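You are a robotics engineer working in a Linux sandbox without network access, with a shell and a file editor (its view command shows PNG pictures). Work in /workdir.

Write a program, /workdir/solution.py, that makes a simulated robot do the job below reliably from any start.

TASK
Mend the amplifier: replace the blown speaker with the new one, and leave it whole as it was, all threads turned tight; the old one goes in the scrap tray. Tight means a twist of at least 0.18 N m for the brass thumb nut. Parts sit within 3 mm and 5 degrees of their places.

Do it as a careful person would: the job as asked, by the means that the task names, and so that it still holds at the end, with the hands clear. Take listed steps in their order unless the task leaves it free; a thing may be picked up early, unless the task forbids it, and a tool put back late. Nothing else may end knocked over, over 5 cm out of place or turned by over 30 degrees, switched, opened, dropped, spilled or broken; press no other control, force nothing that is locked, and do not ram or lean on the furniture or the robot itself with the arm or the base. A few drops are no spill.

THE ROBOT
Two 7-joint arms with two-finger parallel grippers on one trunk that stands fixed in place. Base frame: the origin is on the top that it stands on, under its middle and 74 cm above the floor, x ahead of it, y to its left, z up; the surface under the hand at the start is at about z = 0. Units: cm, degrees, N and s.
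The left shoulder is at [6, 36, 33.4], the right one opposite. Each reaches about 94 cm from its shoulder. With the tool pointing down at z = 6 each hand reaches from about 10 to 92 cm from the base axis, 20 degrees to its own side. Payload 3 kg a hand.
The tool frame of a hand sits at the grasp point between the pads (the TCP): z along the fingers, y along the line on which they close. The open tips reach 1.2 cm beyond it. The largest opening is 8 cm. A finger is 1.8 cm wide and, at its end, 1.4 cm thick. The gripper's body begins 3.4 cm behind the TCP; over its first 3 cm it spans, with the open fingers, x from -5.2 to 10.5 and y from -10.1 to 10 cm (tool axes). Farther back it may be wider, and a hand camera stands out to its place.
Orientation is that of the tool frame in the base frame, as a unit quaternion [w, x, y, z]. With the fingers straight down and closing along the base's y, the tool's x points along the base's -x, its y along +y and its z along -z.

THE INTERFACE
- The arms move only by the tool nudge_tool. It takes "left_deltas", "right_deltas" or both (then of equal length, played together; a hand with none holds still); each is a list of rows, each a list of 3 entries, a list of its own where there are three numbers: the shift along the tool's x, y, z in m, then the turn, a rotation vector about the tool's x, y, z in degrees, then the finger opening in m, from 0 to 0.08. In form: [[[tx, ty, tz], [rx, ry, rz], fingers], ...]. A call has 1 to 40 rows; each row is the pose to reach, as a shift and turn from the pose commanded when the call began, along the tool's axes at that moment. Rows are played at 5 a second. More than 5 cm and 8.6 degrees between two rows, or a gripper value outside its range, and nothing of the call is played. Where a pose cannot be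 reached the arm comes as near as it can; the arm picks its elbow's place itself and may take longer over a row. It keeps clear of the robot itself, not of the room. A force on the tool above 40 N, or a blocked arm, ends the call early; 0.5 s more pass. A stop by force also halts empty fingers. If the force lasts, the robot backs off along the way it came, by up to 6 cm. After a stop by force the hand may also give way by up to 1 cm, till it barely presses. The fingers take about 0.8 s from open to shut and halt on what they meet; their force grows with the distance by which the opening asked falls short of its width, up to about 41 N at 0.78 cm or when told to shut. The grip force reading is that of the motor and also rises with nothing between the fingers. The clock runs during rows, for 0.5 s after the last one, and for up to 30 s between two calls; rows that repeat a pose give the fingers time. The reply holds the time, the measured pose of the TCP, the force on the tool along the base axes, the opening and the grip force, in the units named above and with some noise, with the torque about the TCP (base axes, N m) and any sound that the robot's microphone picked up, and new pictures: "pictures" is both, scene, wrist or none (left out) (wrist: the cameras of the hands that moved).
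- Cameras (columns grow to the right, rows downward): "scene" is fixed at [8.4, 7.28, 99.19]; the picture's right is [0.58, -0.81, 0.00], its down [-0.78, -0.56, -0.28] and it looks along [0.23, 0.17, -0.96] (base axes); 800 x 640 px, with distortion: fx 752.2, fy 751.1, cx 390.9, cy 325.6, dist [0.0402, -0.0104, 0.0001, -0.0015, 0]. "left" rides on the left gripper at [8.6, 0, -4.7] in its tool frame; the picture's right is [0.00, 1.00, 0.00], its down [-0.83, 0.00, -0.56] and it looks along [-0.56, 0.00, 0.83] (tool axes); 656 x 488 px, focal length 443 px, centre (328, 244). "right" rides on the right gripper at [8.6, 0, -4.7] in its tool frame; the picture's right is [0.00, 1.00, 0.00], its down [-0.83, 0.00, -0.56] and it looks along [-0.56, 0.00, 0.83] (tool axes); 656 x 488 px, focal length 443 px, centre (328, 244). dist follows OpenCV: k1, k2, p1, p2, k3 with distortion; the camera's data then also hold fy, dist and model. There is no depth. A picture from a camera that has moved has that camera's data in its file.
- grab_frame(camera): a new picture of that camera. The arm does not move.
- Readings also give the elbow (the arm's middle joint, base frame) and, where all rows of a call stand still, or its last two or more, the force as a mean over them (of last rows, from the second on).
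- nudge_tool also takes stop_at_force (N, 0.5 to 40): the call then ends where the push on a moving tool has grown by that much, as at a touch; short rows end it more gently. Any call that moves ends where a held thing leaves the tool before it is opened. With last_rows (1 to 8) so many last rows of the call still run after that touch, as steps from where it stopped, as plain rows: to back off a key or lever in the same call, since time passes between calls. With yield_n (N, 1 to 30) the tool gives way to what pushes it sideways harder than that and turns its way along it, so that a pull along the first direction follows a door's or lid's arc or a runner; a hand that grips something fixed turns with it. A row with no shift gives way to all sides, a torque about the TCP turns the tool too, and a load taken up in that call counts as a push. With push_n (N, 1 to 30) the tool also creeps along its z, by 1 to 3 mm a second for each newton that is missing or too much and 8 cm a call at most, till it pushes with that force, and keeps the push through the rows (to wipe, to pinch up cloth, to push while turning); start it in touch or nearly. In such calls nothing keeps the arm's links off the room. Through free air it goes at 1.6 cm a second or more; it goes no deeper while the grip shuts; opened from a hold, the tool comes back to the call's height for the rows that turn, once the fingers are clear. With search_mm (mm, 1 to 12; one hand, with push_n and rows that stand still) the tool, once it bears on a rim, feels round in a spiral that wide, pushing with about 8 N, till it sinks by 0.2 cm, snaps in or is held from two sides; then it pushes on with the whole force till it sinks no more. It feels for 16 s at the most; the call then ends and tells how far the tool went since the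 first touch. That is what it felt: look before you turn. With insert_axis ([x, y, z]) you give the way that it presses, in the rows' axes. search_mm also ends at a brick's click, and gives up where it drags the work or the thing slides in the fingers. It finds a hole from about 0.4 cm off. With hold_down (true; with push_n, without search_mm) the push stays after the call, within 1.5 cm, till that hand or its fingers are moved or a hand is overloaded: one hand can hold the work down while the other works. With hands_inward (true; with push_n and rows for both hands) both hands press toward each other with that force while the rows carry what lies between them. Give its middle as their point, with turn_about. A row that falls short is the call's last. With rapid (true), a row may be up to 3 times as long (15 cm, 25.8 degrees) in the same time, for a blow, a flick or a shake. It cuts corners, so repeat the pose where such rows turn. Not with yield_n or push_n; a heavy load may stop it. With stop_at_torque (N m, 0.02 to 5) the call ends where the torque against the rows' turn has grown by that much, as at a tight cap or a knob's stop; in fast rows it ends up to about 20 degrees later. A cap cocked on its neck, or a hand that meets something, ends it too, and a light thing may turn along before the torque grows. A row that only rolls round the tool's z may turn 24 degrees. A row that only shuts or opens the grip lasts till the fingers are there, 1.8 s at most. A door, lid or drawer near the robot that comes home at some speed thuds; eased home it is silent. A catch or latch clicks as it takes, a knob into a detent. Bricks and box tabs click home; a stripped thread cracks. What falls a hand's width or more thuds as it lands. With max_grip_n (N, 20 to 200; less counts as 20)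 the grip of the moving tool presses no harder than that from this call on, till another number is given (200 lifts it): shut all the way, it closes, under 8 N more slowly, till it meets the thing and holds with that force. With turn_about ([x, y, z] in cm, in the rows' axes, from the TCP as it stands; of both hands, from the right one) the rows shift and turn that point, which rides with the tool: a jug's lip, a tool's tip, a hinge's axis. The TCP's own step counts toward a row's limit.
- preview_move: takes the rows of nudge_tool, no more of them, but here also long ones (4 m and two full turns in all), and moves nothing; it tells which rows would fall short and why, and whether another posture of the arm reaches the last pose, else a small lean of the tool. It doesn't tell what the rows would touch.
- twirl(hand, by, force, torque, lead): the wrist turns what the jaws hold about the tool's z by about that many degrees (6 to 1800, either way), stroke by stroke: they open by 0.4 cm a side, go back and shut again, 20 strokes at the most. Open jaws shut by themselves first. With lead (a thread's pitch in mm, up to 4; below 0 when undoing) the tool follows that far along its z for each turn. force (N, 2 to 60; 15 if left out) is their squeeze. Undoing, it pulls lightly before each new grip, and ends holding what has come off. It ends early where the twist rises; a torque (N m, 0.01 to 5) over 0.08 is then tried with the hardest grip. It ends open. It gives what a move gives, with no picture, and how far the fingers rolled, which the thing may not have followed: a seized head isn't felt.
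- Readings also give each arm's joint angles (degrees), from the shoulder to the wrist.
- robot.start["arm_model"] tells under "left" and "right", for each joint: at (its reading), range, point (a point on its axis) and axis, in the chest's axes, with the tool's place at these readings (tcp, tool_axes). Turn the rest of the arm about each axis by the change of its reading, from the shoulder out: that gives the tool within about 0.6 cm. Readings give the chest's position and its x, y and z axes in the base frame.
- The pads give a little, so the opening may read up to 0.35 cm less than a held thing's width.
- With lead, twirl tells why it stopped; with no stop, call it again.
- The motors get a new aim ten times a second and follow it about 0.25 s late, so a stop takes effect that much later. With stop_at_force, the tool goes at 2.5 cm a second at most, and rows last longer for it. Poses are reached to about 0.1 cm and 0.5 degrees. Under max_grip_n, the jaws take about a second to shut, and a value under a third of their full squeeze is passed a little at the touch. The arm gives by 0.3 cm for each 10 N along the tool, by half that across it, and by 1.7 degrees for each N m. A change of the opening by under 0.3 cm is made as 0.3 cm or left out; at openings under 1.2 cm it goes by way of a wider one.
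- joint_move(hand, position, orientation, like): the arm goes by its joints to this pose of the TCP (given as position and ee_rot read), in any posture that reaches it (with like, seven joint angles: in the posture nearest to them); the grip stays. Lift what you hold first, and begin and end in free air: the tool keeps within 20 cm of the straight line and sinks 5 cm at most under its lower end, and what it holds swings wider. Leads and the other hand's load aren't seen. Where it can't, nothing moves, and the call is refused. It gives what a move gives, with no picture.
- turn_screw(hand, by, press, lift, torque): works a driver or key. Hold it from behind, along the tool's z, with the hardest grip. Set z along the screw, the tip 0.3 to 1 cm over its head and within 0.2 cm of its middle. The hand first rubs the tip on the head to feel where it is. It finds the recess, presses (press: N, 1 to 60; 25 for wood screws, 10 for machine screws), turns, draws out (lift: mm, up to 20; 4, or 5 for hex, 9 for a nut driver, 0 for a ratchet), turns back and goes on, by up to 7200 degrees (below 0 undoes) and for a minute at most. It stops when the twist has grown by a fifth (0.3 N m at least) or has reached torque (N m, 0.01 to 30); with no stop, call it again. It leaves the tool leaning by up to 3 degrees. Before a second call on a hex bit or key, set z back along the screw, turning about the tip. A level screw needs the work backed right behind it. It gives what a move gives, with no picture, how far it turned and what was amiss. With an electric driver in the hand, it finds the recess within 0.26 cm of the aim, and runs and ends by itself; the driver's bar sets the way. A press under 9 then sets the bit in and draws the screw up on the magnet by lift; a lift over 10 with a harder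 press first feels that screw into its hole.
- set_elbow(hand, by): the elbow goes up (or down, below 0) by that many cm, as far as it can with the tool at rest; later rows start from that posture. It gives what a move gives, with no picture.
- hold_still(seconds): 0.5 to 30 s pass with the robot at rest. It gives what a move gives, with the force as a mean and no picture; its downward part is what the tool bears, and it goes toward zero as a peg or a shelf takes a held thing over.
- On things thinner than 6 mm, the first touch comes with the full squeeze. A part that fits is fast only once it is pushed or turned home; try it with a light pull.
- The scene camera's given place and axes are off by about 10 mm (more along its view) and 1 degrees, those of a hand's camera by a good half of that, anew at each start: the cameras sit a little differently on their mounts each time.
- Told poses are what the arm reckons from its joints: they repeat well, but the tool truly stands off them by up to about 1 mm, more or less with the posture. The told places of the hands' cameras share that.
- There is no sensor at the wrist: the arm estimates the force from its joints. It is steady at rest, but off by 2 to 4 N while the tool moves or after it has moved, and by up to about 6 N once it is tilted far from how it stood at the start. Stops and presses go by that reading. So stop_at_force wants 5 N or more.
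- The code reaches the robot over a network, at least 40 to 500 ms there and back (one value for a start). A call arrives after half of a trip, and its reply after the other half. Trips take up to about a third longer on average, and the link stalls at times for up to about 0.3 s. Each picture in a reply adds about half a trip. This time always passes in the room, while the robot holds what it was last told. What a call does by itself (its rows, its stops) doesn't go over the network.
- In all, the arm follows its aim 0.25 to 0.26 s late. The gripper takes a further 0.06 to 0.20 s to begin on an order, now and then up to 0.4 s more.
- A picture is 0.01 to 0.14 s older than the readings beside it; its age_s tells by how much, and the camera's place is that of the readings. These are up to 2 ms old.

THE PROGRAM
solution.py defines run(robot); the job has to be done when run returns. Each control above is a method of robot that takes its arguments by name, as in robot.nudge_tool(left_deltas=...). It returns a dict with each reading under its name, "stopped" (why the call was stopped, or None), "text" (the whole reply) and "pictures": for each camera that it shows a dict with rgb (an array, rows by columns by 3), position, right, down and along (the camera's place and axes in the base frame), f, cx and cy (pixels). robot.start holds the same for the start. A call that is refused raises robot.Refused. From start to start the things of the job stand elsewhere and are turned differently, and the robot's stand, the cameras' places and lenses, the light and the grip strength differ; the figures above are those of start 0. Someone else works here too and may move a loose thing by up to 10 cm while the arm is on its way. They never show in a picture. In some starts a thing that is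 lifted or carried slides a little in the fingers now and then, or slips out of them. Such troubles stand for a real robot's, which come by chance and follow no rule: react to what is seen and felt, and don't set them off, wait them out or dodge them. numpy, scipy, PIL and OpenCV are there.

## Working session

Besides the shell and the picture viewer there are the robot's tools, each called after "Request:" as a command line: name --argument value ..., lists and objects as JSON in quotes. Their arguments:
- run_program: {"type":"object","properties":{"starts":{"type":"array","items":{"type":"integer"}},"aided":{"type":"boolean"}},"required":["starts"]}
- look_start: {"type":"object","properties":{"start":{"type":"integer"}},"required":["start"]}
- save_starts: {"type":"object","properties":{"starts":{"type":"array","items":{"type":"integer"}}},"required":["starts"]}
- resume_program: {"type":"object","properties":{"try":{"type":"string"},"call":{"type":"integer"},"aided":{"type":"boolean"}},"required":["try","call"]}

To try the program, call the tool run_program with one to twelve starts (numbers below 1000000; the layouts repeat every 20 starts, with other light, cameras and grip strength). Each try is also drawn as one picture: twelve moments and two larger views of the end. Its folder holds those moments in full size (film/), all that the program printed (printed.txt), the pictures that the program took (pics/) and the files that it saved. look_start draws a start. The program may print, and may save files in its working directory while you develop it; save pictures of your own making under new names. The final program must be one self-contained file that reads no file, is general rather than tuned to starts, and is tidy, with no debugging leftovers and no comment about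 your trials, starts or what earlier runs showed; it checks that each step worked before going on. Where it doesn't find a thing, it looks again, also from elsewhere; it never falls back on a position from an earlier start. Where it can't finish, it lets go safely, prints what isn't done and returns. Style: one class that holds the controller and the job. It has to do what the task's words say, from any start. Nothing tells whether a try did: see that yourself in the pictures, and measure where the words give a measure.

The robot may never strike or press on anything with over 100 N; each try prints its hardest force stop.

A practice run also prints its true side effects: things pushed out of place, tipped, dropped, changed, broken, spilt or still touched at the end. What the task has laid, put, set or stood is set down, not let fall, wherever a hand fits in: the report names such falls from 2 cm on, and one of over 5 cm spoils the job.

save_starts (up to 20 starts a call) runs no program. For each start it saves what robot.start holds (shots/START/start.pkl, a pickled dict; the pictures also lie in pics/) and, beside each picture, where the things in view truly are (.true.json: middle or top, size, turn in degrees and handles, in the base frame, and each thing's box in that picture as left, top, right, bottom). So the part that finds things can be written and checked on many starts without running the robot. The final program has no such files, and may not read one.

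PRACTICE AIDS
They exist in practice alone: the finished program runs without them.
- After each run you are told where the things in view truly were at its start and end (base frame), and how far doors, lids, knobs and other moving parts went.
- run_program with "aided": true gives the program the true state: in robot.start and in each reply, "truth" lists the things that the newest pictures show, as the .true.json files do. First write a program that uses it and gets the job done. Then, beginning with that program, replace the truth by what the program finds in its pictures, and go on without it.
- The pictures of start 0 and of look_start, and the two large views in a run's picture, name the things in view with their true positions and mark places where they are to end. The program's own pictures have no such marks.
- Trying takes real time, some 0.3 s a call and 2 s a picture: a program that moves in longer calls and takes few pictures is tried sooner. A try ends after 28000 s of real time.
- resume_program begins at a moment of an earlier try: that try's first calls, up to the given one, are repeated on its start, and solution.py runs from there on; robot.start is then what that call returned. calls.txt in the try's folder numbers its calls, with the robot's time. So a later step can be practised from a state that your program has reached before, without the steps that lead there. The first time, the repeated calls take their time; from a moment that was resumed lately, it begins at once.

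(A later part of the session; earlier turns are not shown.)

```bash
cd /workdir && wc -l main.py && sed -n 1,330p main.py
```

```text
975 main.py
"""Replaces the blown speaker of the amplifier with the new one.

Things are found by fitting their outlines to the edges in the hand cameras' pictures.
Lengths are in cm and angles in degrees; a pose is a 4 x 4 matrix in the base frame.
"""
from types import SimpleNamespace

import cv2
import numpy as np
from scipy.optimize import least_squares
from scipy.spatial.transform import Rotation

# How the colour changes across an edge, from a thing's inside to its outside.
BRIGHTER, DARKER, ANY = (1 / 3, 1 / 3, 1 / 3), (-1 / 3, -1 / 3, -1 / 3), (0, 0, 0)
BLUER, REDDER, GREENER, LESS_BLUE = (-1, 0, 1), (1, 0, -1), (-1, 1, 0), (0, 0, -1)

# The amplifier, measured from the middle of the speaker's seat at the level of the work board.
FLOOR, BAR_LEVEL, NUT_LEVEL, THREAD_START, STUD_TOP = 1.2, 6.2, 7.1, 7.7, 8.1
STUD_Y, PITCH = 6.8, 0.1
BOARD, TRAY_FLOOR, HIGHEST = 0.9, 0.4, 8.3

# The hand, in the tool frame.
CAMERA_AT, CAMERA_LEAN = np.array([8.6, 0, -4.7]), 34.2
TIP, PALM, FLANGE = 1.2, 3.4, 20.7
HAND_CORNERS = [(x, y, -PALM) for x in (-5.2, 10.5) for y in (-10.1, 10.1)] + [
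    (x, y, -FLANGE) for x in (-5, 5) for y in (-5, 5)]
STROKE, ROLL_RANGE, WRIST_MIDDLE, REST_HEIGHT = 270, 145, -45, 38
UP = np.array([0.0, 0.0, 1.0])

# How freely a fit may change x, y, z and the turns about them.
LOOSE = np.array([1.0, 1.0, 0.3, 1.0, 1.0, 5.0])
STEADY = np.array([0.25, 0.25, 0.12, 0.25, 0.25, 0.6])
IN_HAND = np.array([0.3, 0.3, 0.2, 2.0, 2.0, 3.0])
UNCALIBRATED = np.array([1.0, 1.0, 1.0, 1.5, 1.5, 3.0])

HOVER, ATTEMPTS, TIGHT = 6.0, 5, 0.3
# Offsets (x, y) to try when a hole does not slip over its stud.
OFFSETS = [(0, 0), (0, 0)] + [(radius * np.cos(angle), radius * np.sin(angle)) for radius, count in ((0.13, 6), (0.26, 10))
                              for angle in np.linspace(0, 2 * np.pi, count, endpoint=False)]


class AmplifierRepair:
    """Controls the two arms and does the job."""

    def __init__(self, robot):
        self.robot = robot
        self.reading = robot.start
        self.hand = self.worker = 'right'
        self.opening = {hand: min(8.0, robot.start[hand + '_finger_gap']) for hand in ('left', 'right')}
        self.mount = {}
        self.held = None
        self.grip = None
        self.board = None
        self.level = BOARD
        self.front = np.inf
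        self.to_do = []
        self.make_things()

    # ------------------------------------------------------------------ geometry

    @staticmethod
    def frame(x=0.0, y=0.0, z=0.0, rx=0.0, ry=0.0, rz=0.0):
        pose = np.eye(4)
        pose[:3, :3] = Rotation.from_rotvec([rx, ry, rz], degrees=True).as_matrix()
        pose[:3, 3] = x, y, z
        return pose

    @staticmethod
    def apply(pose, points):
        return np.asarray(points) @ pose[:3, :3].T + pose[:3, 3]

    @staticmethod
    def heading(pose):
        return np.degrees(np.arctan2(-pose[0, 1], pose[1, 1]))

    @staticmethod
    def tilt(pose):
        return np.degrees(np.arccos(min(1.0, abs(pose[2, 2]))))

    @staticmethod
    def wrap(angle, period=360):
        return (angle + period / 2) % period - period / 2

    def upright(self, pose):
        return self.frame(*pose[:3, 3], rz=self.heading(pose))

    def downward(self, position, yaw, lean=0.0):
        """The tool's pose with the fingers down, leaning toward the side away from the camera."""
        return self.frame(*position, rz=yaw) @ self.frame(ry=180 + lean)

    # ------------------------------------------------------------------ outlines
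    # A row of an outline: x, y, top, foot, outward normal (2), slope, edge radius, colour change (3).
    # Where a side faces the camera, its edge is seen at the foot, otherwise at the top.

    @staticmethod
    def circle(radius, top, foot, change, count, y=0.0, rounded=0.0):
        angles = np.linspace(0, 2 * np.pi, count, endpoint=False)
        return np.array([[radius * c, y + radius * s, top, foot, c, s, 0, rounded, *change]
                         for c, s in zip(np.cos(angles), np.sin(angles))])

    @staticmethod
    def line(start, end, change, count, depth=0.0, rounded=0.0):
        """A straight edge whose outside lies to the right."""
        dx, dy, dz = np.subtract(end, start) / np.hypot(end[0] - start[0], end[1] - start[1])
        return np.array([[x, y, z, z - depth, dy, -dx, dz, rounded, *change]
                         for x, y, z in np.linspace(start, end, count)])

    def box(self, near, far, half, top, foot, change, corner, spacing, rounded=0.0):
        sides = [((far, corner - half), (far, half - corner)), ((far - corner, half), (near + corner, half)),
                 ((near, half - corner), (near, corner - half)), ((near + corner, -half), (far - corner, -half))]
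        return np.vstack([self.line((*a, top), (*b, top), change, max(5, int(np.hypot(*np.subtract(a, b)) / spacing)),
                                    top - foot, rounded) for a, b in sides])

    @staticmethod
    def moved(outline, angle=0.0, lift=0.0):
        turn = Rotation.from_euler('z', angle, degrees=True).as_matrix()[:2, :2]
        return np.c_[outline[:, :2] @ turn.T, outline[:, 2:4] + lift, outline[:, 4:6] @ turn.T, outline[:, 6:]]

    def make_things(self):
        """Describes each thing: its outline, a coarser one to search with, and how it is gripped."""
        def thing(name, outline, sketch, step, period, magnet=False, **grasp):
            return SimpleNamespace(name=name, outline=outline, sketch=sketch, step=step, period=period,
                                   magnet=magnet, pose=None, **grasp)

        bar = self.box(-1.11, 1.11, 8.17, 0.9, 0, REDDER, 0.5, 0.5, 0.07)
        holes = [self.circle(-0.315, 0.9, 0.9, LESS_BLUE, 16, y) for y in (-STUD_Y, STUD_Y)]
        self.bar = thing('clamp bar', np.vstack([bar, *holes]), bar[::2], 0.5, 180,
                         rise=1.4, width=2.13, open=3.6, squeeze=1.0)

        nut = self.circle(1.285, 1.2, 0, BLUER, 48, rounded=0.08)
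        self.nuts = [thing('thumb nut', np.vstack([nut, self.circle(-0.31, 1.2, 1.2, DARKER, 16)]), nut[::2], 0.25, 0,
                           rise=1.5, width=2.4, open=3.6, squeeze=1.5, stud=y, on_stud=True) for y in (-STUD_Y, STUD_Y)]

        rim = self.box(-5.9, 9.9, 10.4, 6.6, 6.6, BRIGHTER, 0.5, 0.5)
        walls = self.box(-7.085, 11.085, 11.585, 6.6, 0, GREENER, 1.2, 0.9, 0.5)
        self.cabinet = thing('cabinet', np.vstack([rim, walls]), np.vstack([rim[::5], walls[::3]]), 0.8, 360)

        tray = self.box(-8, 8, 8, 2.2, 0, GREENER, 1.5, 0.8, 0.3)
        self.tray = thing('scrap tray', tray, tray[::2], 0.8, 90)

        cap = self.circle(2.475, 5, 5, DARKER, 36)
        window = np.vstack([self.circle(4.56, 0.45, 0.45, BRIGHTER, 72)[4:9],
                            self.line((4.3, 0.81, 0.98), (3.0, 0.81, 2.23), DARKER, 5),
                            self.moved(self.line((3.0, -0.81, 2.23), (4.3, -0.81, 0.98), DARKER, 5), 60)])
        windows = np.vstack([self.moved(window, 60 * k) for k in range(6)])
        speaker = np.vstack([cap, windows, self.circle(5.15, 0.45, 0, ANY, 36)[2:-1]])
        self.old, self.new = (thing(name, speaker, np.vstack([cap[::2], windows[::2]]), 0.4, 60, magnet=True,
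                                    rise=4.45, width=5.4, open=7.4, squeeze=0.0)
                              for name in ('blown speaker', 'new speaker'))
        block = self.box(3.8, 5.4, 1.31, 1.2, 1.2, DARKER, 0.15, 0.2)
        self.terminal = block[(block[:, 0] < 4.6) & (abs(block[:, 1]) > 0.85)]

    def is_nut(self, thing):
        return any(thing is nut for nut in self.nuts)

    # ------------------------------------------------------------------ vision

    def view_of(self, picture, tool, gap):
        axes = np.array([picture['right'], picture['down'], picture['along']], float).T
        told = np.eye(4)
        told[:3, :3], told[:3, 3] = Rotation.from_matrix(axes).as_matrix(), self.apply(tool, CAMERA_AT)
        image = cv2.GaussianBlur(picture['rgb'].astype(np.float32), (0, 0), 0.7)
        return SimpleNamespace(image=image, log=np.log(cv2.GaussianBlur(image, (0, 0), 1.0) + 15), told=told,
                               camera=told @ self.frame(*self.mount.get(self.hand, np.zeros(6))),
                               f=picture['f'], centre=np.array([picture['cx'], picture['cy']]),
                               tool=tool, gap=gap)

    @staticmethod
    def project(view, points, camera=None):
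        camera = view.camera if camera is None else camera
        local = (points - camera[:3, 3]) @ camera[:3, :3]
        return local[..., :2] / np.maximum(local[..., 2:], 0.5) * view.f + view.centre

    @staticmethod
    def sample(image, pixels):
        """The nearest pixels' values, and which of them lie in the picture."""
        index = np.floor(pixels).astype(int)
        kept = np.clip(index, 2, np.array(image.shape[1::-1]) - 3)
        return image[kept[..., 1], kept[..., 0]], (kept == index).all(-1)

    def unhidden(self, view, thing):
        """The part of the picture where neither the fingers nor another held thing is in the way."""
        solids = [self.apply(view.tool, [(x, side * (view.gap / 2 + y), z) for x in (-1, 1)
                                         for y, z in ((0, TIP), (1.5, TIP), (0, -PALM), (3.2, -PALM))])
                  for side in (-1, 1)]
        if self.held is not None and self.held is not thing:
            rows = self.held.outline
            solids.append(self.apply(view.tool @ self.grip, np.vstack([rows[:, [0, 1, 2]], rows[:, [0, 1, 3]]])))
        mask = np.ones(view.image.shape[:2], np.uint8)
        for solid in solids:
            cv2.fillConvexPoly(mask, cv2.convexHull(self.project(view, solid).astype(np.int32)), 0)
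        return cv2.erode(mask, np.ones((11, 11), np.uint8))

    def edge_points(self, view, thing, outline, pose):
        """The outline's points as this view sees them, in the thing's frame, and which a magnet doesn't hide."""
        eye = self.apply(np.linalg.inv(pose), view.camera[:3, 3])
        normals, radius = outline[:, 4:6], outline[:, 7]
        slant = np.arctan2(((eye[:2] - outline[:, :2]) * normals).sum(1), eye[2] - outline[:, 2])
        heights = np.where(slant > 0, outline[:, 3] + radius, outline[:, 2] - radius) - radius * np.sin(slant)
        points = np.c_[outline[:, :2] - normals * (radius * (1 - np.cos(slant)))[:, None], heights]
        clear = np.ones(len(points), bool)
        for level in (3.0, 3.9, 4.8) if thing.magnet else ():
            passing = points + (eye - points) * ((level - heights) / (eye[2] - heights))[:, None]
            clear &= (heights > level) | (np.hypot(passing[:, 0], passing[:, 1]) > 2.85)
        return points, clear

    def scores(self, view, mask, outline, pose, shifts, probe):
        """How well the colour changes across the outline agree with the picture, for each shift."""
        normals = outline[:, 4:6] @ pose[:3, :2].T
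        tops = self.apply(pose, outline[:, :3]) + shifts[:, None]
        facing = ((view.camera[:3, 3] - tops) * normals).sum(-1) > 0
        points = tops + (facing * (outline[:, 3] - outline[:, 2]))[..., None] * pose[:3, 2]
        outer, inner = (self.project(view, points + side * probe * normals) for side in (1, -1))
        change = ((self.sample(view.log, outer)[0] - self.sample(view.log, inner)[0]) * outline[:, 8:]).sum(-1)
        free, inside = self.sample(mask, (outer + inner) / 2)
        seen = inside & (free > 0)
        return (np.tanh(change / 0.3) * seen).sum(1) / np.maximum(seen.sum(1), 0.7 * len(outline))

    def search(self, view, thing, pose, span, turn, step, count=1):
        """The best poses on a level grid round the given one, within span cm and turn degrees."""
        mask = self.unhidden(view, thing)
        grid = step * np.arange(-int(span / step), int(span / step) + 1)
        shifts = np.array([(x, y, 0) for x in grid for y in grid])
        if span > 3:
            shifts = shifts[self.sample(mask, self.project(view, pose[:3, 3] + shifts))[1]]
        if not len(shifts):
            return []
        outline = thing.sketch if step >= thing.step else thing.outline
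        turn = min(turn, thing.period / 2)
        notch = np.degrees(1.3 * step / np.hypot(*outline[:, :2].T).max())
        angles = np.linspace(-turn, turn, 2 * int(np.ceil(turn / notch)) + 1)
        table = np.array([self.scores(view, mask, outline, pose @ self.frame(rz=angle), shifts, 0.7 * step)
                          for angle in angles])
        found = []
        for _ in range(count):
            i, j = np.unravel_index(table.argmax(), table.shape)
            found.append(self.frame(*shifts[j]) @ pose @ self.frame(rz=angles[i]))
            table[:, np.linalg.norm(shifts - shifts[j], axis=1) < 2] = -1
        return found

    def edges(self, view, mask, thing, outline, pose, reach):
        """Looks for each outline point's edge up to reach pixels to either side of it."""
        local, clear = self.edge_points(view, thing, outline, pose)
        pixels = self.project(view, self.apply(pose, local))
        along = np.c_[-outline[:, 5], outline[:, 4], outline[:, 6]]
        tangents = self.project(view, self.apply(pose, local + 0.01 * along)) - pixels
        tangents /= np.linalg.norm(tangents, axis=1, keepdims=True) + 1e-9
        normals = np.c_[-tangents[:, 1], tangents[:, 0]]
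        steps = np.arange(-reach - 1.5, reach + 1.6, 0.5)
        profile = 0
        for side in (-1.5, 0, 1.5):
            at = (pixels + side * tangents - 0.5)[:, None] + steps[:, None] * normals[:, None]
            profile = profile + cv2.remap(view.image, at.astype(np.float32), None, cv2.INTER_LINEAR,
                                          borderMode=cv2.BORDER_REPLICATE) / 3
        slope = profile[:, 2:] - profile[:, :-2]
        strength = np.where(outline[:, 8:].any(1, keepdims=True), (slope * outline[:, None, 8:]).sum(-1),
                            np.linalg.norm(slope, axis=-1) / 1.7)
        peak = strength[:, 1:-1].argmax(1) + 1
        before, top, after = (strength[np.arange(len(peak)), peak + k] for k in (-1, 0, 1))
        shift = steps[peak + 1] + 0.25 * (before - after) / np.minimum(before - 2 * top + after, -1e-6)
        free, inside = self.sample(mask, pixels)
        seen = clear & inside & (free > 0)
        hit = seen & (top > 2.5) & (top >= before) & (top >= after)
        return SimpleNamespace(view=view, points=local[hit], pixels=(pixels + shift[:, None] * normals)[hit],
                               normals=normals[hit], seen=seen.sum())

    def misses(self, edges, pose, camera=None):
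        pixels = self.project(edges.view, self.apply(pose, edges.points), camera)
        return ((pixels - edges.pixels) * edges.normals).sum(1)

    @staticmethod
    def soften(misses, scale):
        """Residuals in which stray edges count little."""
        return np.sign(misses) * np.sqrt(np.log1p((misses / scale) ** 2))

    def fit(self, view, thing, pose, slack, sigma):
        """Refines a pose that is within slack cm; sigma tells how freely each of its six values may change."""
        outline, mask = thing.outline, self.unhidden(view, thing)
        distance = np.median(np.linalg.norm(self.apply(pose, outline[:, :3]) - view.camera[:3, 3], axis=1))
        pixel = distance / view.f
        change = np.zeros(6)
        for reach in np.round(np.geomspace(max(3.0, slack / pixel), 2.0, 4)):
            edges = self.edges(view, mask, thing, outline, pose @ self.frame(*change), reach)
            scale = max(0.8, reach / 4)
            change = least_squares(
                lambda c: np.r_[0.5 * self.soften(self.misses(edges, pose @ self.frame(*c)), scale), c / sigma],
                change, x_scale=sigma, max_nfev=12).x
        pose = pose @ self.frame(*change)
        close = (abs(self.misses(edges, pose)) < 1.0 + 0.015 / pixel).sum()
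        return SimpleNamespace(pose=pose, edges=edges, share=close / max(edges.seen, 0.3 * len(outline)))

    def label_is_red(self, view, pose):
        label = self.apply(pose, self.circle(1.8, 5, 5, ANY, 24)[:, :3])
        colours = self.sample(view.log, self.project(view, label))[0]
        return np.median(colours[:, 0] - colours[:, 1]) > 0.6

    def with_terminal(self, view, speaker, pose):
        """The speaker's pose turned to the spoke that bears the terminal block, or None if that doesn't show."""
        mask = self.unhidden(view, speaker)
        poses = [pose @ self.frame(rz=60 * k) for k in range(6)]
        marks = np.array([self.scores(view, mask, self.terminal, each, np.zeros((1, 3)), 0.2)[0] for each in poses])
        best, second = np.sort(marks)[:-3:-1]
        return poses[marks.argmax()] if best > 0.5 and best - second > 0.25 else None

    def spot(self, view, thing, guess, span, turn, sigma=LOOSE):
        """Looks for a thing in one picture. Notes its pose and returns the fit, or None."""
        for pose in self.search(view, thing, guess, span, turn, thing.step, 3 if span > 3 else 1):
            pose = self.search(view, thing, pose, thing.step, 2, thing.step / 3)[0]
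            fit = self.fit(view, thing, pose, thing.step / 2, sigma)
            if fit.share < 0.5:
                continue
            if self.is_nut(thing) and any(other is not thing and other.pose is not None
                                          and np.linalg.norm((other.pose - fit.pose)[:3, 3]) < 1.5
                                          for other in self.nuts):
                continue
            if thing.magnet and self.label_is_red(view, fit.pose) != (thing is self.old):
                continue
            thing.pose = fit.pose
            if thing is self.new and turn > 30:
                turned = self.with_terminal(view, thing, fit.pose)
                if turned is None:
                    return None
                thing.pose = turned
            return fit
        return None

    def spot_cabinet(self, view):
        """Follows the small shifts of the cabinet; False if it isn't where it was."""
        fit = self.fit(view, self.cabinet, self.upright(self.cabinet.pose), 0.3, STEADY)
        if fit.share > 0.45:
```

```bash
cd /workdir && sed -n 330,680p main.py
```

```text
        if fit.share > 0.45:
            self.cabinet.pose = fit.pose
        return fit.share > 0.45

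    def measure_grip(self, view):
        """Notes how the held part lies in the fingers."""
        part, expected = self.held, view.tool @ self.grip
        fits = [self.fit(view, part, expected, 0.15, IN_HAND)]
        for drop in (0.0, 0.4, -0.4):
            pose = self.search(view, part, self.frame(z=-drop) @ expected, 0.9, 6, 0.12)[0]
            fits.append(self.fit(view, part, pose, 0.2, IN_HAND))
        best = max(fits, key=lambda fit: fit.share)
        if best.share < 0.4:
            raise LookupError(f'the {part.name} does not lie in the fingers as it should')
        self.grip = np.linalg.inv(view.tool) @ (self.upright(best.pose) if self.tilt(best.pose) < 2 else best.pose)

    def board_in_scene(self):
        """The middle of what the scene camera shows of the green board, or None."""
        picture = self.robot.start['pictures']['scene']
        view = self.view_of(picture, np.eye(4), 0)
        view.camera[:3, 3] = picture['position']
        points = np.array([(x, y, BOARD) for x in range(10, 80) for y in range(-60, 61)])
        colours, inside = self.sample(view.log, self.project(view, points))
        green = inside & (colours[:, 1] - colours[:, 0] > 0.2) & (colours[:, 1] > colours[:, 2] - 0.05)
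        return np.median(points[green], axis=0) if green.sum() > 100 else None

    def map_board(self, view):
        """Notes, on a 1 cm grid round the cabinet, where the board lies bare."""
        def hue(points):
            colours, inside = self.sample(view.log, self.project(view, self.apply(self.cabinet.pose, points)))
            return colours[..., 1:] - colours[..., :1], inside

        green = np.median(hue(self.box(-9, 13, 13.5, 0, 0, ANY, 0, 1.0)[:, :3])[0], axis=0)
        grid = np.array([[(x, y, 0) for y in range(-40, 41)] for x in range(-40, 41)])
        hues, inside = hue(grid)
        bare = inside & (np.linalg.norm(hues - green, axis=-1) < 0.3)
        bare = cv2.morphologyEx(bare.astype(np.uint8), cv2.MORPH_OPEN, np.ones((3, 3), np.uint8))
        self.board = SimpleNamespace(bare=bare, pose=self.upright(self.cabinet.pose) @ self.frame(-40.5, -40.5))
        self.front = np.percentile(self.apply(self.cabinet.pose, grid[bare > 0])[:, 0], 99)

    # ------------------------------------------------------------------ controller

    def read(self, name):
        return self.reading[f'{self.hand}_{name}']

    def tool(self):
        w, x, y, z = self.read('ee_rot')
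        return self.frame(*self.read('position'), *Rotation.from_quat([x, y, z, w]).as_rotvec(degrees=True))

    def shoulder(self, hand=None):
        return np.add(self.robot.start['arm_model'][hand or self.hand]['point'][0], self.robot.start['chest position'])

    def side(self):
        return 1 if self.hand == 'left' else -1

    def middle_yaw(self, position):
        """The tool's heading there when the wrist is in the middle of its range."""
        dx, dy, _ = position - self.shoulder()
        return np.degrees(np.arctan2(dy, dx)) + self.side() * WRIST_MIDDLE

    def roll_of(self, pose):
        """How far the wrist is from the middle of its range at this pose of the tool."""
        return self.wrap(self.heading(pose) - self.middle_yaw(pose[:3, 3]))

    def play(self, rows, **options):
        """Plays rows of (shift, turn, opening); True if they ran to their end."""
        deltas = [[[float(v) / 100 for v in shift], [float(v) for v in turn], opening / 100]
                  for shift, turn, opening in rows]
        self.reading = self.robot.nudge_tool(**{f'{self.hand}_deltas': deltas}, **options)
        self.opening[self.hand] = rows[-1][2]
        if self.held is not None and self.read('finger_gap') < self.held.width - 0.6:
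            part, self.held = self.held, None
            part.pose = self.upright(self.tool() @ self.grip)
            part.pose[2, 3] = self.level
            raise LookupError(f'the {part.name} slipped out of the fingers')
        return not self.reading['stopped']

    def jaws(self, opening, **options):
        self.play([((0, 0, 0), (0, 0, 0), opening)], **options)

    def snapshot(self):
        self.jaws(self.opening[self.hand], pictures='wrist')
        return self.view_of(self.reading['pictures'][self.hand], self.tool(), self.read('finger_gap'))

    def move(self, goal, step=3.0, **options):
        """Moves the tool straight to a pose, rolling the way that the wrist allows; True unless stopped."""
        start = self.tool()
        rolled = self.side() * (self.read('joint angles')[6] - WRIST_MIDDLE)
        turn = self.middle_yaw(goal[:3, 3]) + self.roll_of(goal) - self.middle_yaw(start[:3, 3]) - rolled
        turn += self.wrap(self.heading(goal) - self.heading(start) - turn)
        lean = Rotation.from_matrix((self.frame(rz=turn) @ start)[:3, :3].T @ goal[:3, :3]).as_rotvec(degrees=True)
        shift = (goal - start)[:3, 3]
        count = int(max(np.linalg.norm(shift) / step, (abs(turn) + np.linalg.norm(lean)) / 8)) + 1
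        path = []
        for part in np.linspace(0, 1, count + 1):
            path.append(self.frame(rz=part * turn) @ start @ self.frame(0, 0, 0, *(part * lean)))
            path[-1][:3, 3] = start[:3, 3] + part * shift
        for first in range(0, count, 40):
            steps = [np.linalg.inv(path[first]) @ pose for pose in path[first + 1:first + 41]]
            rows = [(each[:3, 3], Rotation.from_matrix(each[:3, :3]).as_rotvec(degrees=True), self.opening[self.hand])
                    for each in steps]
            if not self.play(rows, **options):
                return False
        return True

    def raised(self, pose, height):
        return self.frame(z=height) @ pose

    def travel(self, goal):
        """Goes up, across above everything on the board, and down to a pose in free air."""
        clear = self.level + HIGHEST + 1.3 + (self.held.rise if self.held is not None else TIP)
        here = self.tool()
        stops = [self.raised(here, clear - here[2, 3])] if here[2, 3] < clear - 0.5 else []
        stops += [self.raised(goal, clear - goal[2, 3])] if goal[2, 3] < clear - 0.5 else []
        for pose in stops + [goal]:
            if not self.move(pose):
                self.jaws(self.opening[self.hand])
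                raise LookupError('the arm was stopped on its way')

    def feel(self, goal, force):
        """Moves slowly up or down to a pose while the way is free; returns how far short the tool ends."""
        for _ in range(4):
            before = self.tool()[2, 3]
            if self.move(goal, 0.4, stop_at_force=force) or abs(before - self.tool()[2, 3]) < 0.08:
                break
        return abs(self.tool()[2, 3] - goal[2, 3])

    def roll(self, angle, opening, sink=0.0, pace=22, **options):
        """Sets the jaws and then rolls the tool, clockwise as seen from above, sinking by so much."""
        count = int(abs(angle) / pace) + 1
        rows = [((0, 0, sink * k / count), (0, 0, angle * k / count), opening) for k in range(count + 1)]
        return self.play(rows, **options)

    def rest(self):
        """Takes the hand up and out to its own side."""
        here = self.tool()
        if here[2, 3] < REST_HEIGHT - 1:
            self.move(self.raised(here, REST_HEIGHT - here[2, 3]))
        position = np.array([self.shoulder()[0] + 28, self.cabinet.pose[1, 3] + 42 * self.side(), REST_HEIGHT])
        self.move(self.downward(position, 0))

    def use(self, hand):
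        """Makes this hand the working one."""
        if hand != self.hand:
            self.rest()
            self.hand = hand
        if hand not in self.mount:
            self.calibrate()

    # ------------------------------------------------------------------ planning

    def obstacles(self, without=None):
        things = [self.cabinet, self.tray, self.bar, self.old, self.new, *self.nuts]
        points = [self.apply(thing.pose, thing.outline[::2, :3]) for thing in things
                  if thing is not without and thing.pose is not None]
        points.append(self.apply(self.cabinet.pose, [(0, y, STUD_TOP) for y in (-STUD_Y, STUD_Y)]))
        return np.vstack(points)

    def strain(self, tool, obstacles=None, opening=0.0):
        """How unfit a pose of the tool is: 0 if it is in easy reach and the hand has room."""
        reach = np.linalg.norm(self.apply(tool, (0, 0, -FLANGE)) - self.shoulder())
        cost = max(0, 35 - reach) / 3 + max(0, reach - 78) + max(0, abs(self.roll_of(tool)) - ROLL_RANGE)
        corners = self.apply(tool, HAND_CORNERS)
        cost += max(0, np.minimum(corners[:, 0] - self.front - 1, 30 - corners[:, 2]).max())
        if obstacles is not None:
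            x, y, z = self.apply(np.linalg.inv(tool), obstacles).T
            palm = np.maximum(abs(x - 2.65) - 7.85, abs(y) - 10.1)[z < 0.35 - PALM]
            fingers = np.maximum(abs(x) - 0.9, abs(abs(y) - opening / 2 - 0.8) - 0.8)[z < TIP]
            cost += 10 * (max(0, 0.8 - palm.min(initial=9)) + max(0, 0.5 - fingers.min(initial=9)))
        return cost

    def grasp(self, part, pose, yaw):
        return self.downward(self.apply(pose, part.rise * UP), yaw)

    def best_grasp(self, part, goal):
        """The way to grip a part that suits both where it lies and where it is to go."""
        obstacles = self.obstacles(part)

        def cost(turn):
            here, there = (self.grasp(part, pose, self.heading(pose) + turn) for pose in (part.pose, goal))
            ends = (here, there) if part.period else (here,)
            return sum(self.strain(end, obstacles, part.open) + abs(self.roll_of(end)) / 300 for end in ends)

        turn = min((90, 270) if part is self.bar else range(0, 360, 10), key=cost)
        return self.grasp(part, part.pose, self.heading(part.pose) + turn)

    def free_place(self, part, extra):
        """A bare place on the board, near the part's own, where the hand has room to set it down."""
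        rim = np.c_[part.sketch[:, :2] + 0.4 * part.sketch[:, 4:6], np.zeros(len(part.sketch))]
        obstacles = np.vstack([self.obstacles(part), extra])
        best, lowest = None, np.inf
        for x, y in np.argwhere(self.board.bare):
            for yaw in (0, 90) if part is self.bar else (0,):
                local = self.frame(x + 0.5, y + 0.5, rz=yaw)
                pose = self.board.pose @ local
                cost = np.linalg.norm((pose - part.pose)[:2, 3]) / 10
                if cost > lowest or not self.sample(self.board.bare, self.apply(local, rim)[:, 1::-1])[0].all():
                    continue
                if np.linalg.norm(self.apply(pose, rim)[:, None, :2] - obstacles[:, :2], axis=2).min() < 0.8:
                    continue
                for turn in (90, 270) if part is self.bar else range(0, 360, 30):
                    tool = self.grasp(part, pose, self.heading(pose) + turn)
                    total = cost + self.strain(tool, obstacles, part.open) + abs(self.roll_of(tool)) / 300
                    if total < lowest:
                        best, lowest = SimpleNamespace(pose=pose, tool=tool), total
        if best is None:
            raise RuntimeError(f'there is no room on the board for the {part.name}')
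        return best

    def viewpoint(self, target, distance, yaw, lean):
        """The tool's pose from which the hand camera looks at a point."""
        tool = self.downward((0, 0, 0), yaw, lean)
        along = self.apply(tool @ self.frame(ry=-CAMERA_LEAN), UP)
        tool[:3, 3] = target - distance * along - self.apply(tool, CAMERA_AT)
        return tool

    def look(self, target, distance, yaws=range(0, 360, 30), lean=CAMERA_LEAN):
        """Takes a picture of a point, from the easiest of the given headings."""
        roll = self.roll_of(self.tool())
        options = [(self.viewpoint(target, distance, yaw, each), abs(each - lean) / 30)
                   for yaw in yaws for each in (0, 17, CAMERA_LEAN)]
        self.travel(min(options, key=lambda o: self.strain(o[0]) + o[1] + abs(self.roll_of(o[0]) - roll) / 200)[0])
        return self.snapshot()

    # ------------------------------------------------------------------ finding things

    def calibrate(self):
        """Finds how this hand's camera sits on its mount, from pictures of the cabinet from several sides."""
        self.mount[self.hand] = np.zeros(6)
        sightings = []
        for roll, lean, distance in ((-110, 34, 44), (-110, 34, 25), (-110, 0, 25), (-35, 17, 28), (45, 0, 26),
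                                     (125, 17, 26), (125, 34, 36)):
            middle = self.apply(self.cabinet.pose, (2, 0, HIGHEST))
            yaw = self.middle_yaw(middle) - self.side() * roll
            view = self.look(middle, distance, [yaw], lean)
            before = self.cabinet.pose
            fit = self.spot(view, self.cabinet, self.upright(before), 2.9, 4, UNCALIBRATED)
            if fit is None:
                sightings = []
                self.find(self.cabinet)
                continue
            sightings.append(fit.edges)
            self.solve_mount(sightings)
        if len(sightings) < 4:
            del self.mount[self.hand]
            raise LookupError('the cabinet was seen from too few sides')

    def solve_mount(self, sightings):
        guess = self.upright(self.cabinet.pose)

        def residuals(values):
            mount, pose = self.frame(*values[:6]), guess @ self.frame(*values[6:9], rz=values[9])
            misses = [self.misses(edges, pose, edges.view.told @ mount) for edges in sightings]
            return np.r_[0.25 * self.soften(np.concatenate(misses), 2.5) * 2.5, values[:6] / 0.6,
                         (pose[2, 3] - BOARD) / 0.2]

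        values = least_squares(residuals, np.r_[self.mount[self.hand], np.zeros(4)], max_nfev=60).x
        self.mount[self.hand] = values[:6]
        self.cabinet.pose = guess @ self.frame(*values[6:9], rz=values[9])
        self.level = self.cabinet.pose[2, 3]

    def find(self, thing):
        """Looks for a thing from above its last known place, then from higher up and from all round."""
        for distance, dx, dy in ((34, 0, 0), (46, 0, 0), (40, 0, 16), (40, 0, -16), (40, -10, 0), (28, 0, 0)):
            guess = self.upright(self.cabinet.pose if thing.pose is None else thing.pose)
            guess[2, 3] = self.level
            view = self.look(guess[:3, 3] + (dx, dy, 0), distance)
            if self.spot(view, thing, guess, 30, 45 if thing is self.cabinet else 180):
                return
        raise RuntimeError(f'the {thing.name} was not found')

    def survey(self):
        """Finds the cabinet, the tray and room on the board."""
        guess = self.board_in_scene()
        places = ([] if guess is None else [guess]) + [np.array([35, y, BOARD]) for y in (0, 30, -30)]
        whole = SimpleNamespace(**vars(self.cabinet))
        whole.sketch = np.vstack([whole.sketch, self.moved(self.bar.sketch[::2], lift=BAR_LEVEL)])
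        for place in places:
            self.cabinet.pose = self.frame(*place)
            self.worker = min(('left', 'right'), key=lambda hand: abs(np.linalg.norm(place - self.shoulder(hand)) - 65))
            self.hand = 'left' if self.worker == 'right' else 'right'
            self.rest()
            self.hand = self.worker
            self.move(self.raised(self.tool(), max(0, REST_HEIGHT - self.tool()[2, 3])))
            if self.spot(self.look(place, 48, [0]), whole, self.frame(*place), 20, 180, UNCALIBRATED):
                break
        else:
            raise RuntimeError('the amplifier was not found')
        self.cabinet.pose = whole.pose
        self.use(self.worker)
        view = self.look(self.apply(self.cabinet.pose, (2, 0, 0)), 50, [self.heading(self.cabinet.pose)])
        self.map_board(view)
        for thing in (self.tray, self.new):
            self.spot(view, thing, self.upright(self.cabinet.pose), 36, 180)
        for thing in (self.tray, self.new):
            if thing.pose is None:
                self.find(thing)
        for part in (self.old, self.bar, *self.nuts):
            part.pose = self.seat(part)

    def seat(self, part):
        """Where a part belongs in the cabinet."""
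        if self.is_nut(part):
            return self.cabinet.pose @ self.frame(0, part.stud, NUT_LEVEL)
        return self.cabinet.pose @ self.frame(z=BAR_LEVEL if part is self.bar else FLOOR)

    def misfit(self, part):
        """How far a part is from its seat: sideways, in height, turned and tilted."""
        error = np.linalg.inv(self.seat(part)) @ part.pose
        turn = self.wrap(self.heading(error), 180 if part is self.bar else 360) if part.period else 0
        return np.array([np.hypot(*error[:2, 3]), abs(error[2, 3]), abs(turn), self.tilt(error)])

    def is_seated(self, part):
        return (self.misfit(part) < (0.25, 0.3, 3.5, 4)).all()

    def is_scrapped(self):
        return (abs((np.linalg.inv(self.tray.pose) @ self.old.pose)[:3, 3]) < (2.6, 2.6, 1.2)).all()

    # ------------------------------------------------------------------ handling parts

    def resting(self, part):
        """The part's pose, upright and on the surface that it evidently stands on."""
        pose = self.upright(part.pose)
        levels = np.array([self.level, self.level - BOARD, self.seat(part)[2, 3]])
        if abs(levels - pose[2, 3]).min() < 0.3:
            pose[2, 3] = levels[abs(levels - pose[2, 3]).argmin()]
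        return pose

    def approach(self, part, goal):
        """Brings the open hand above a part that is seen to be there; returns the pose to grip it in."""
        self.opening[self.hand] = part.open
        for _ in range(ATTEMPTS):
            part.pose = expected = self.resting(part)
            tool = self.best_grasp(part, goal)
            self.travel(self.raised(tool, HOVER))
            if self.spot(self.snapshot(), part, expected, 1.5, 10):
                part.pose = self.resting(part)
                if np.linalg.norm((part.pose - expected)[:3, 3]) < 1.0:
                    return self.grasp(part, part.pose, self.heading(part.pose @ np.linalg.inv(expected) @ tool))
            self.find(part)
        raise LookupError(f'the {part.name} does not show clearly from close by')

    def close_round(self, part, tool):
        """Lowers the open fingers round a part and shuts them."""
        self.move(self.raised(tool, 2.5))
        if self.feel(tool, 8) < 0.35:
            self.jaws(part.squeeze)
            if abs(self.read('finger_gap') - part.width) < 0.3:
                return
            self.jaws(part.open)
        self.move(self.raised(self.tool(), HOVER))
```

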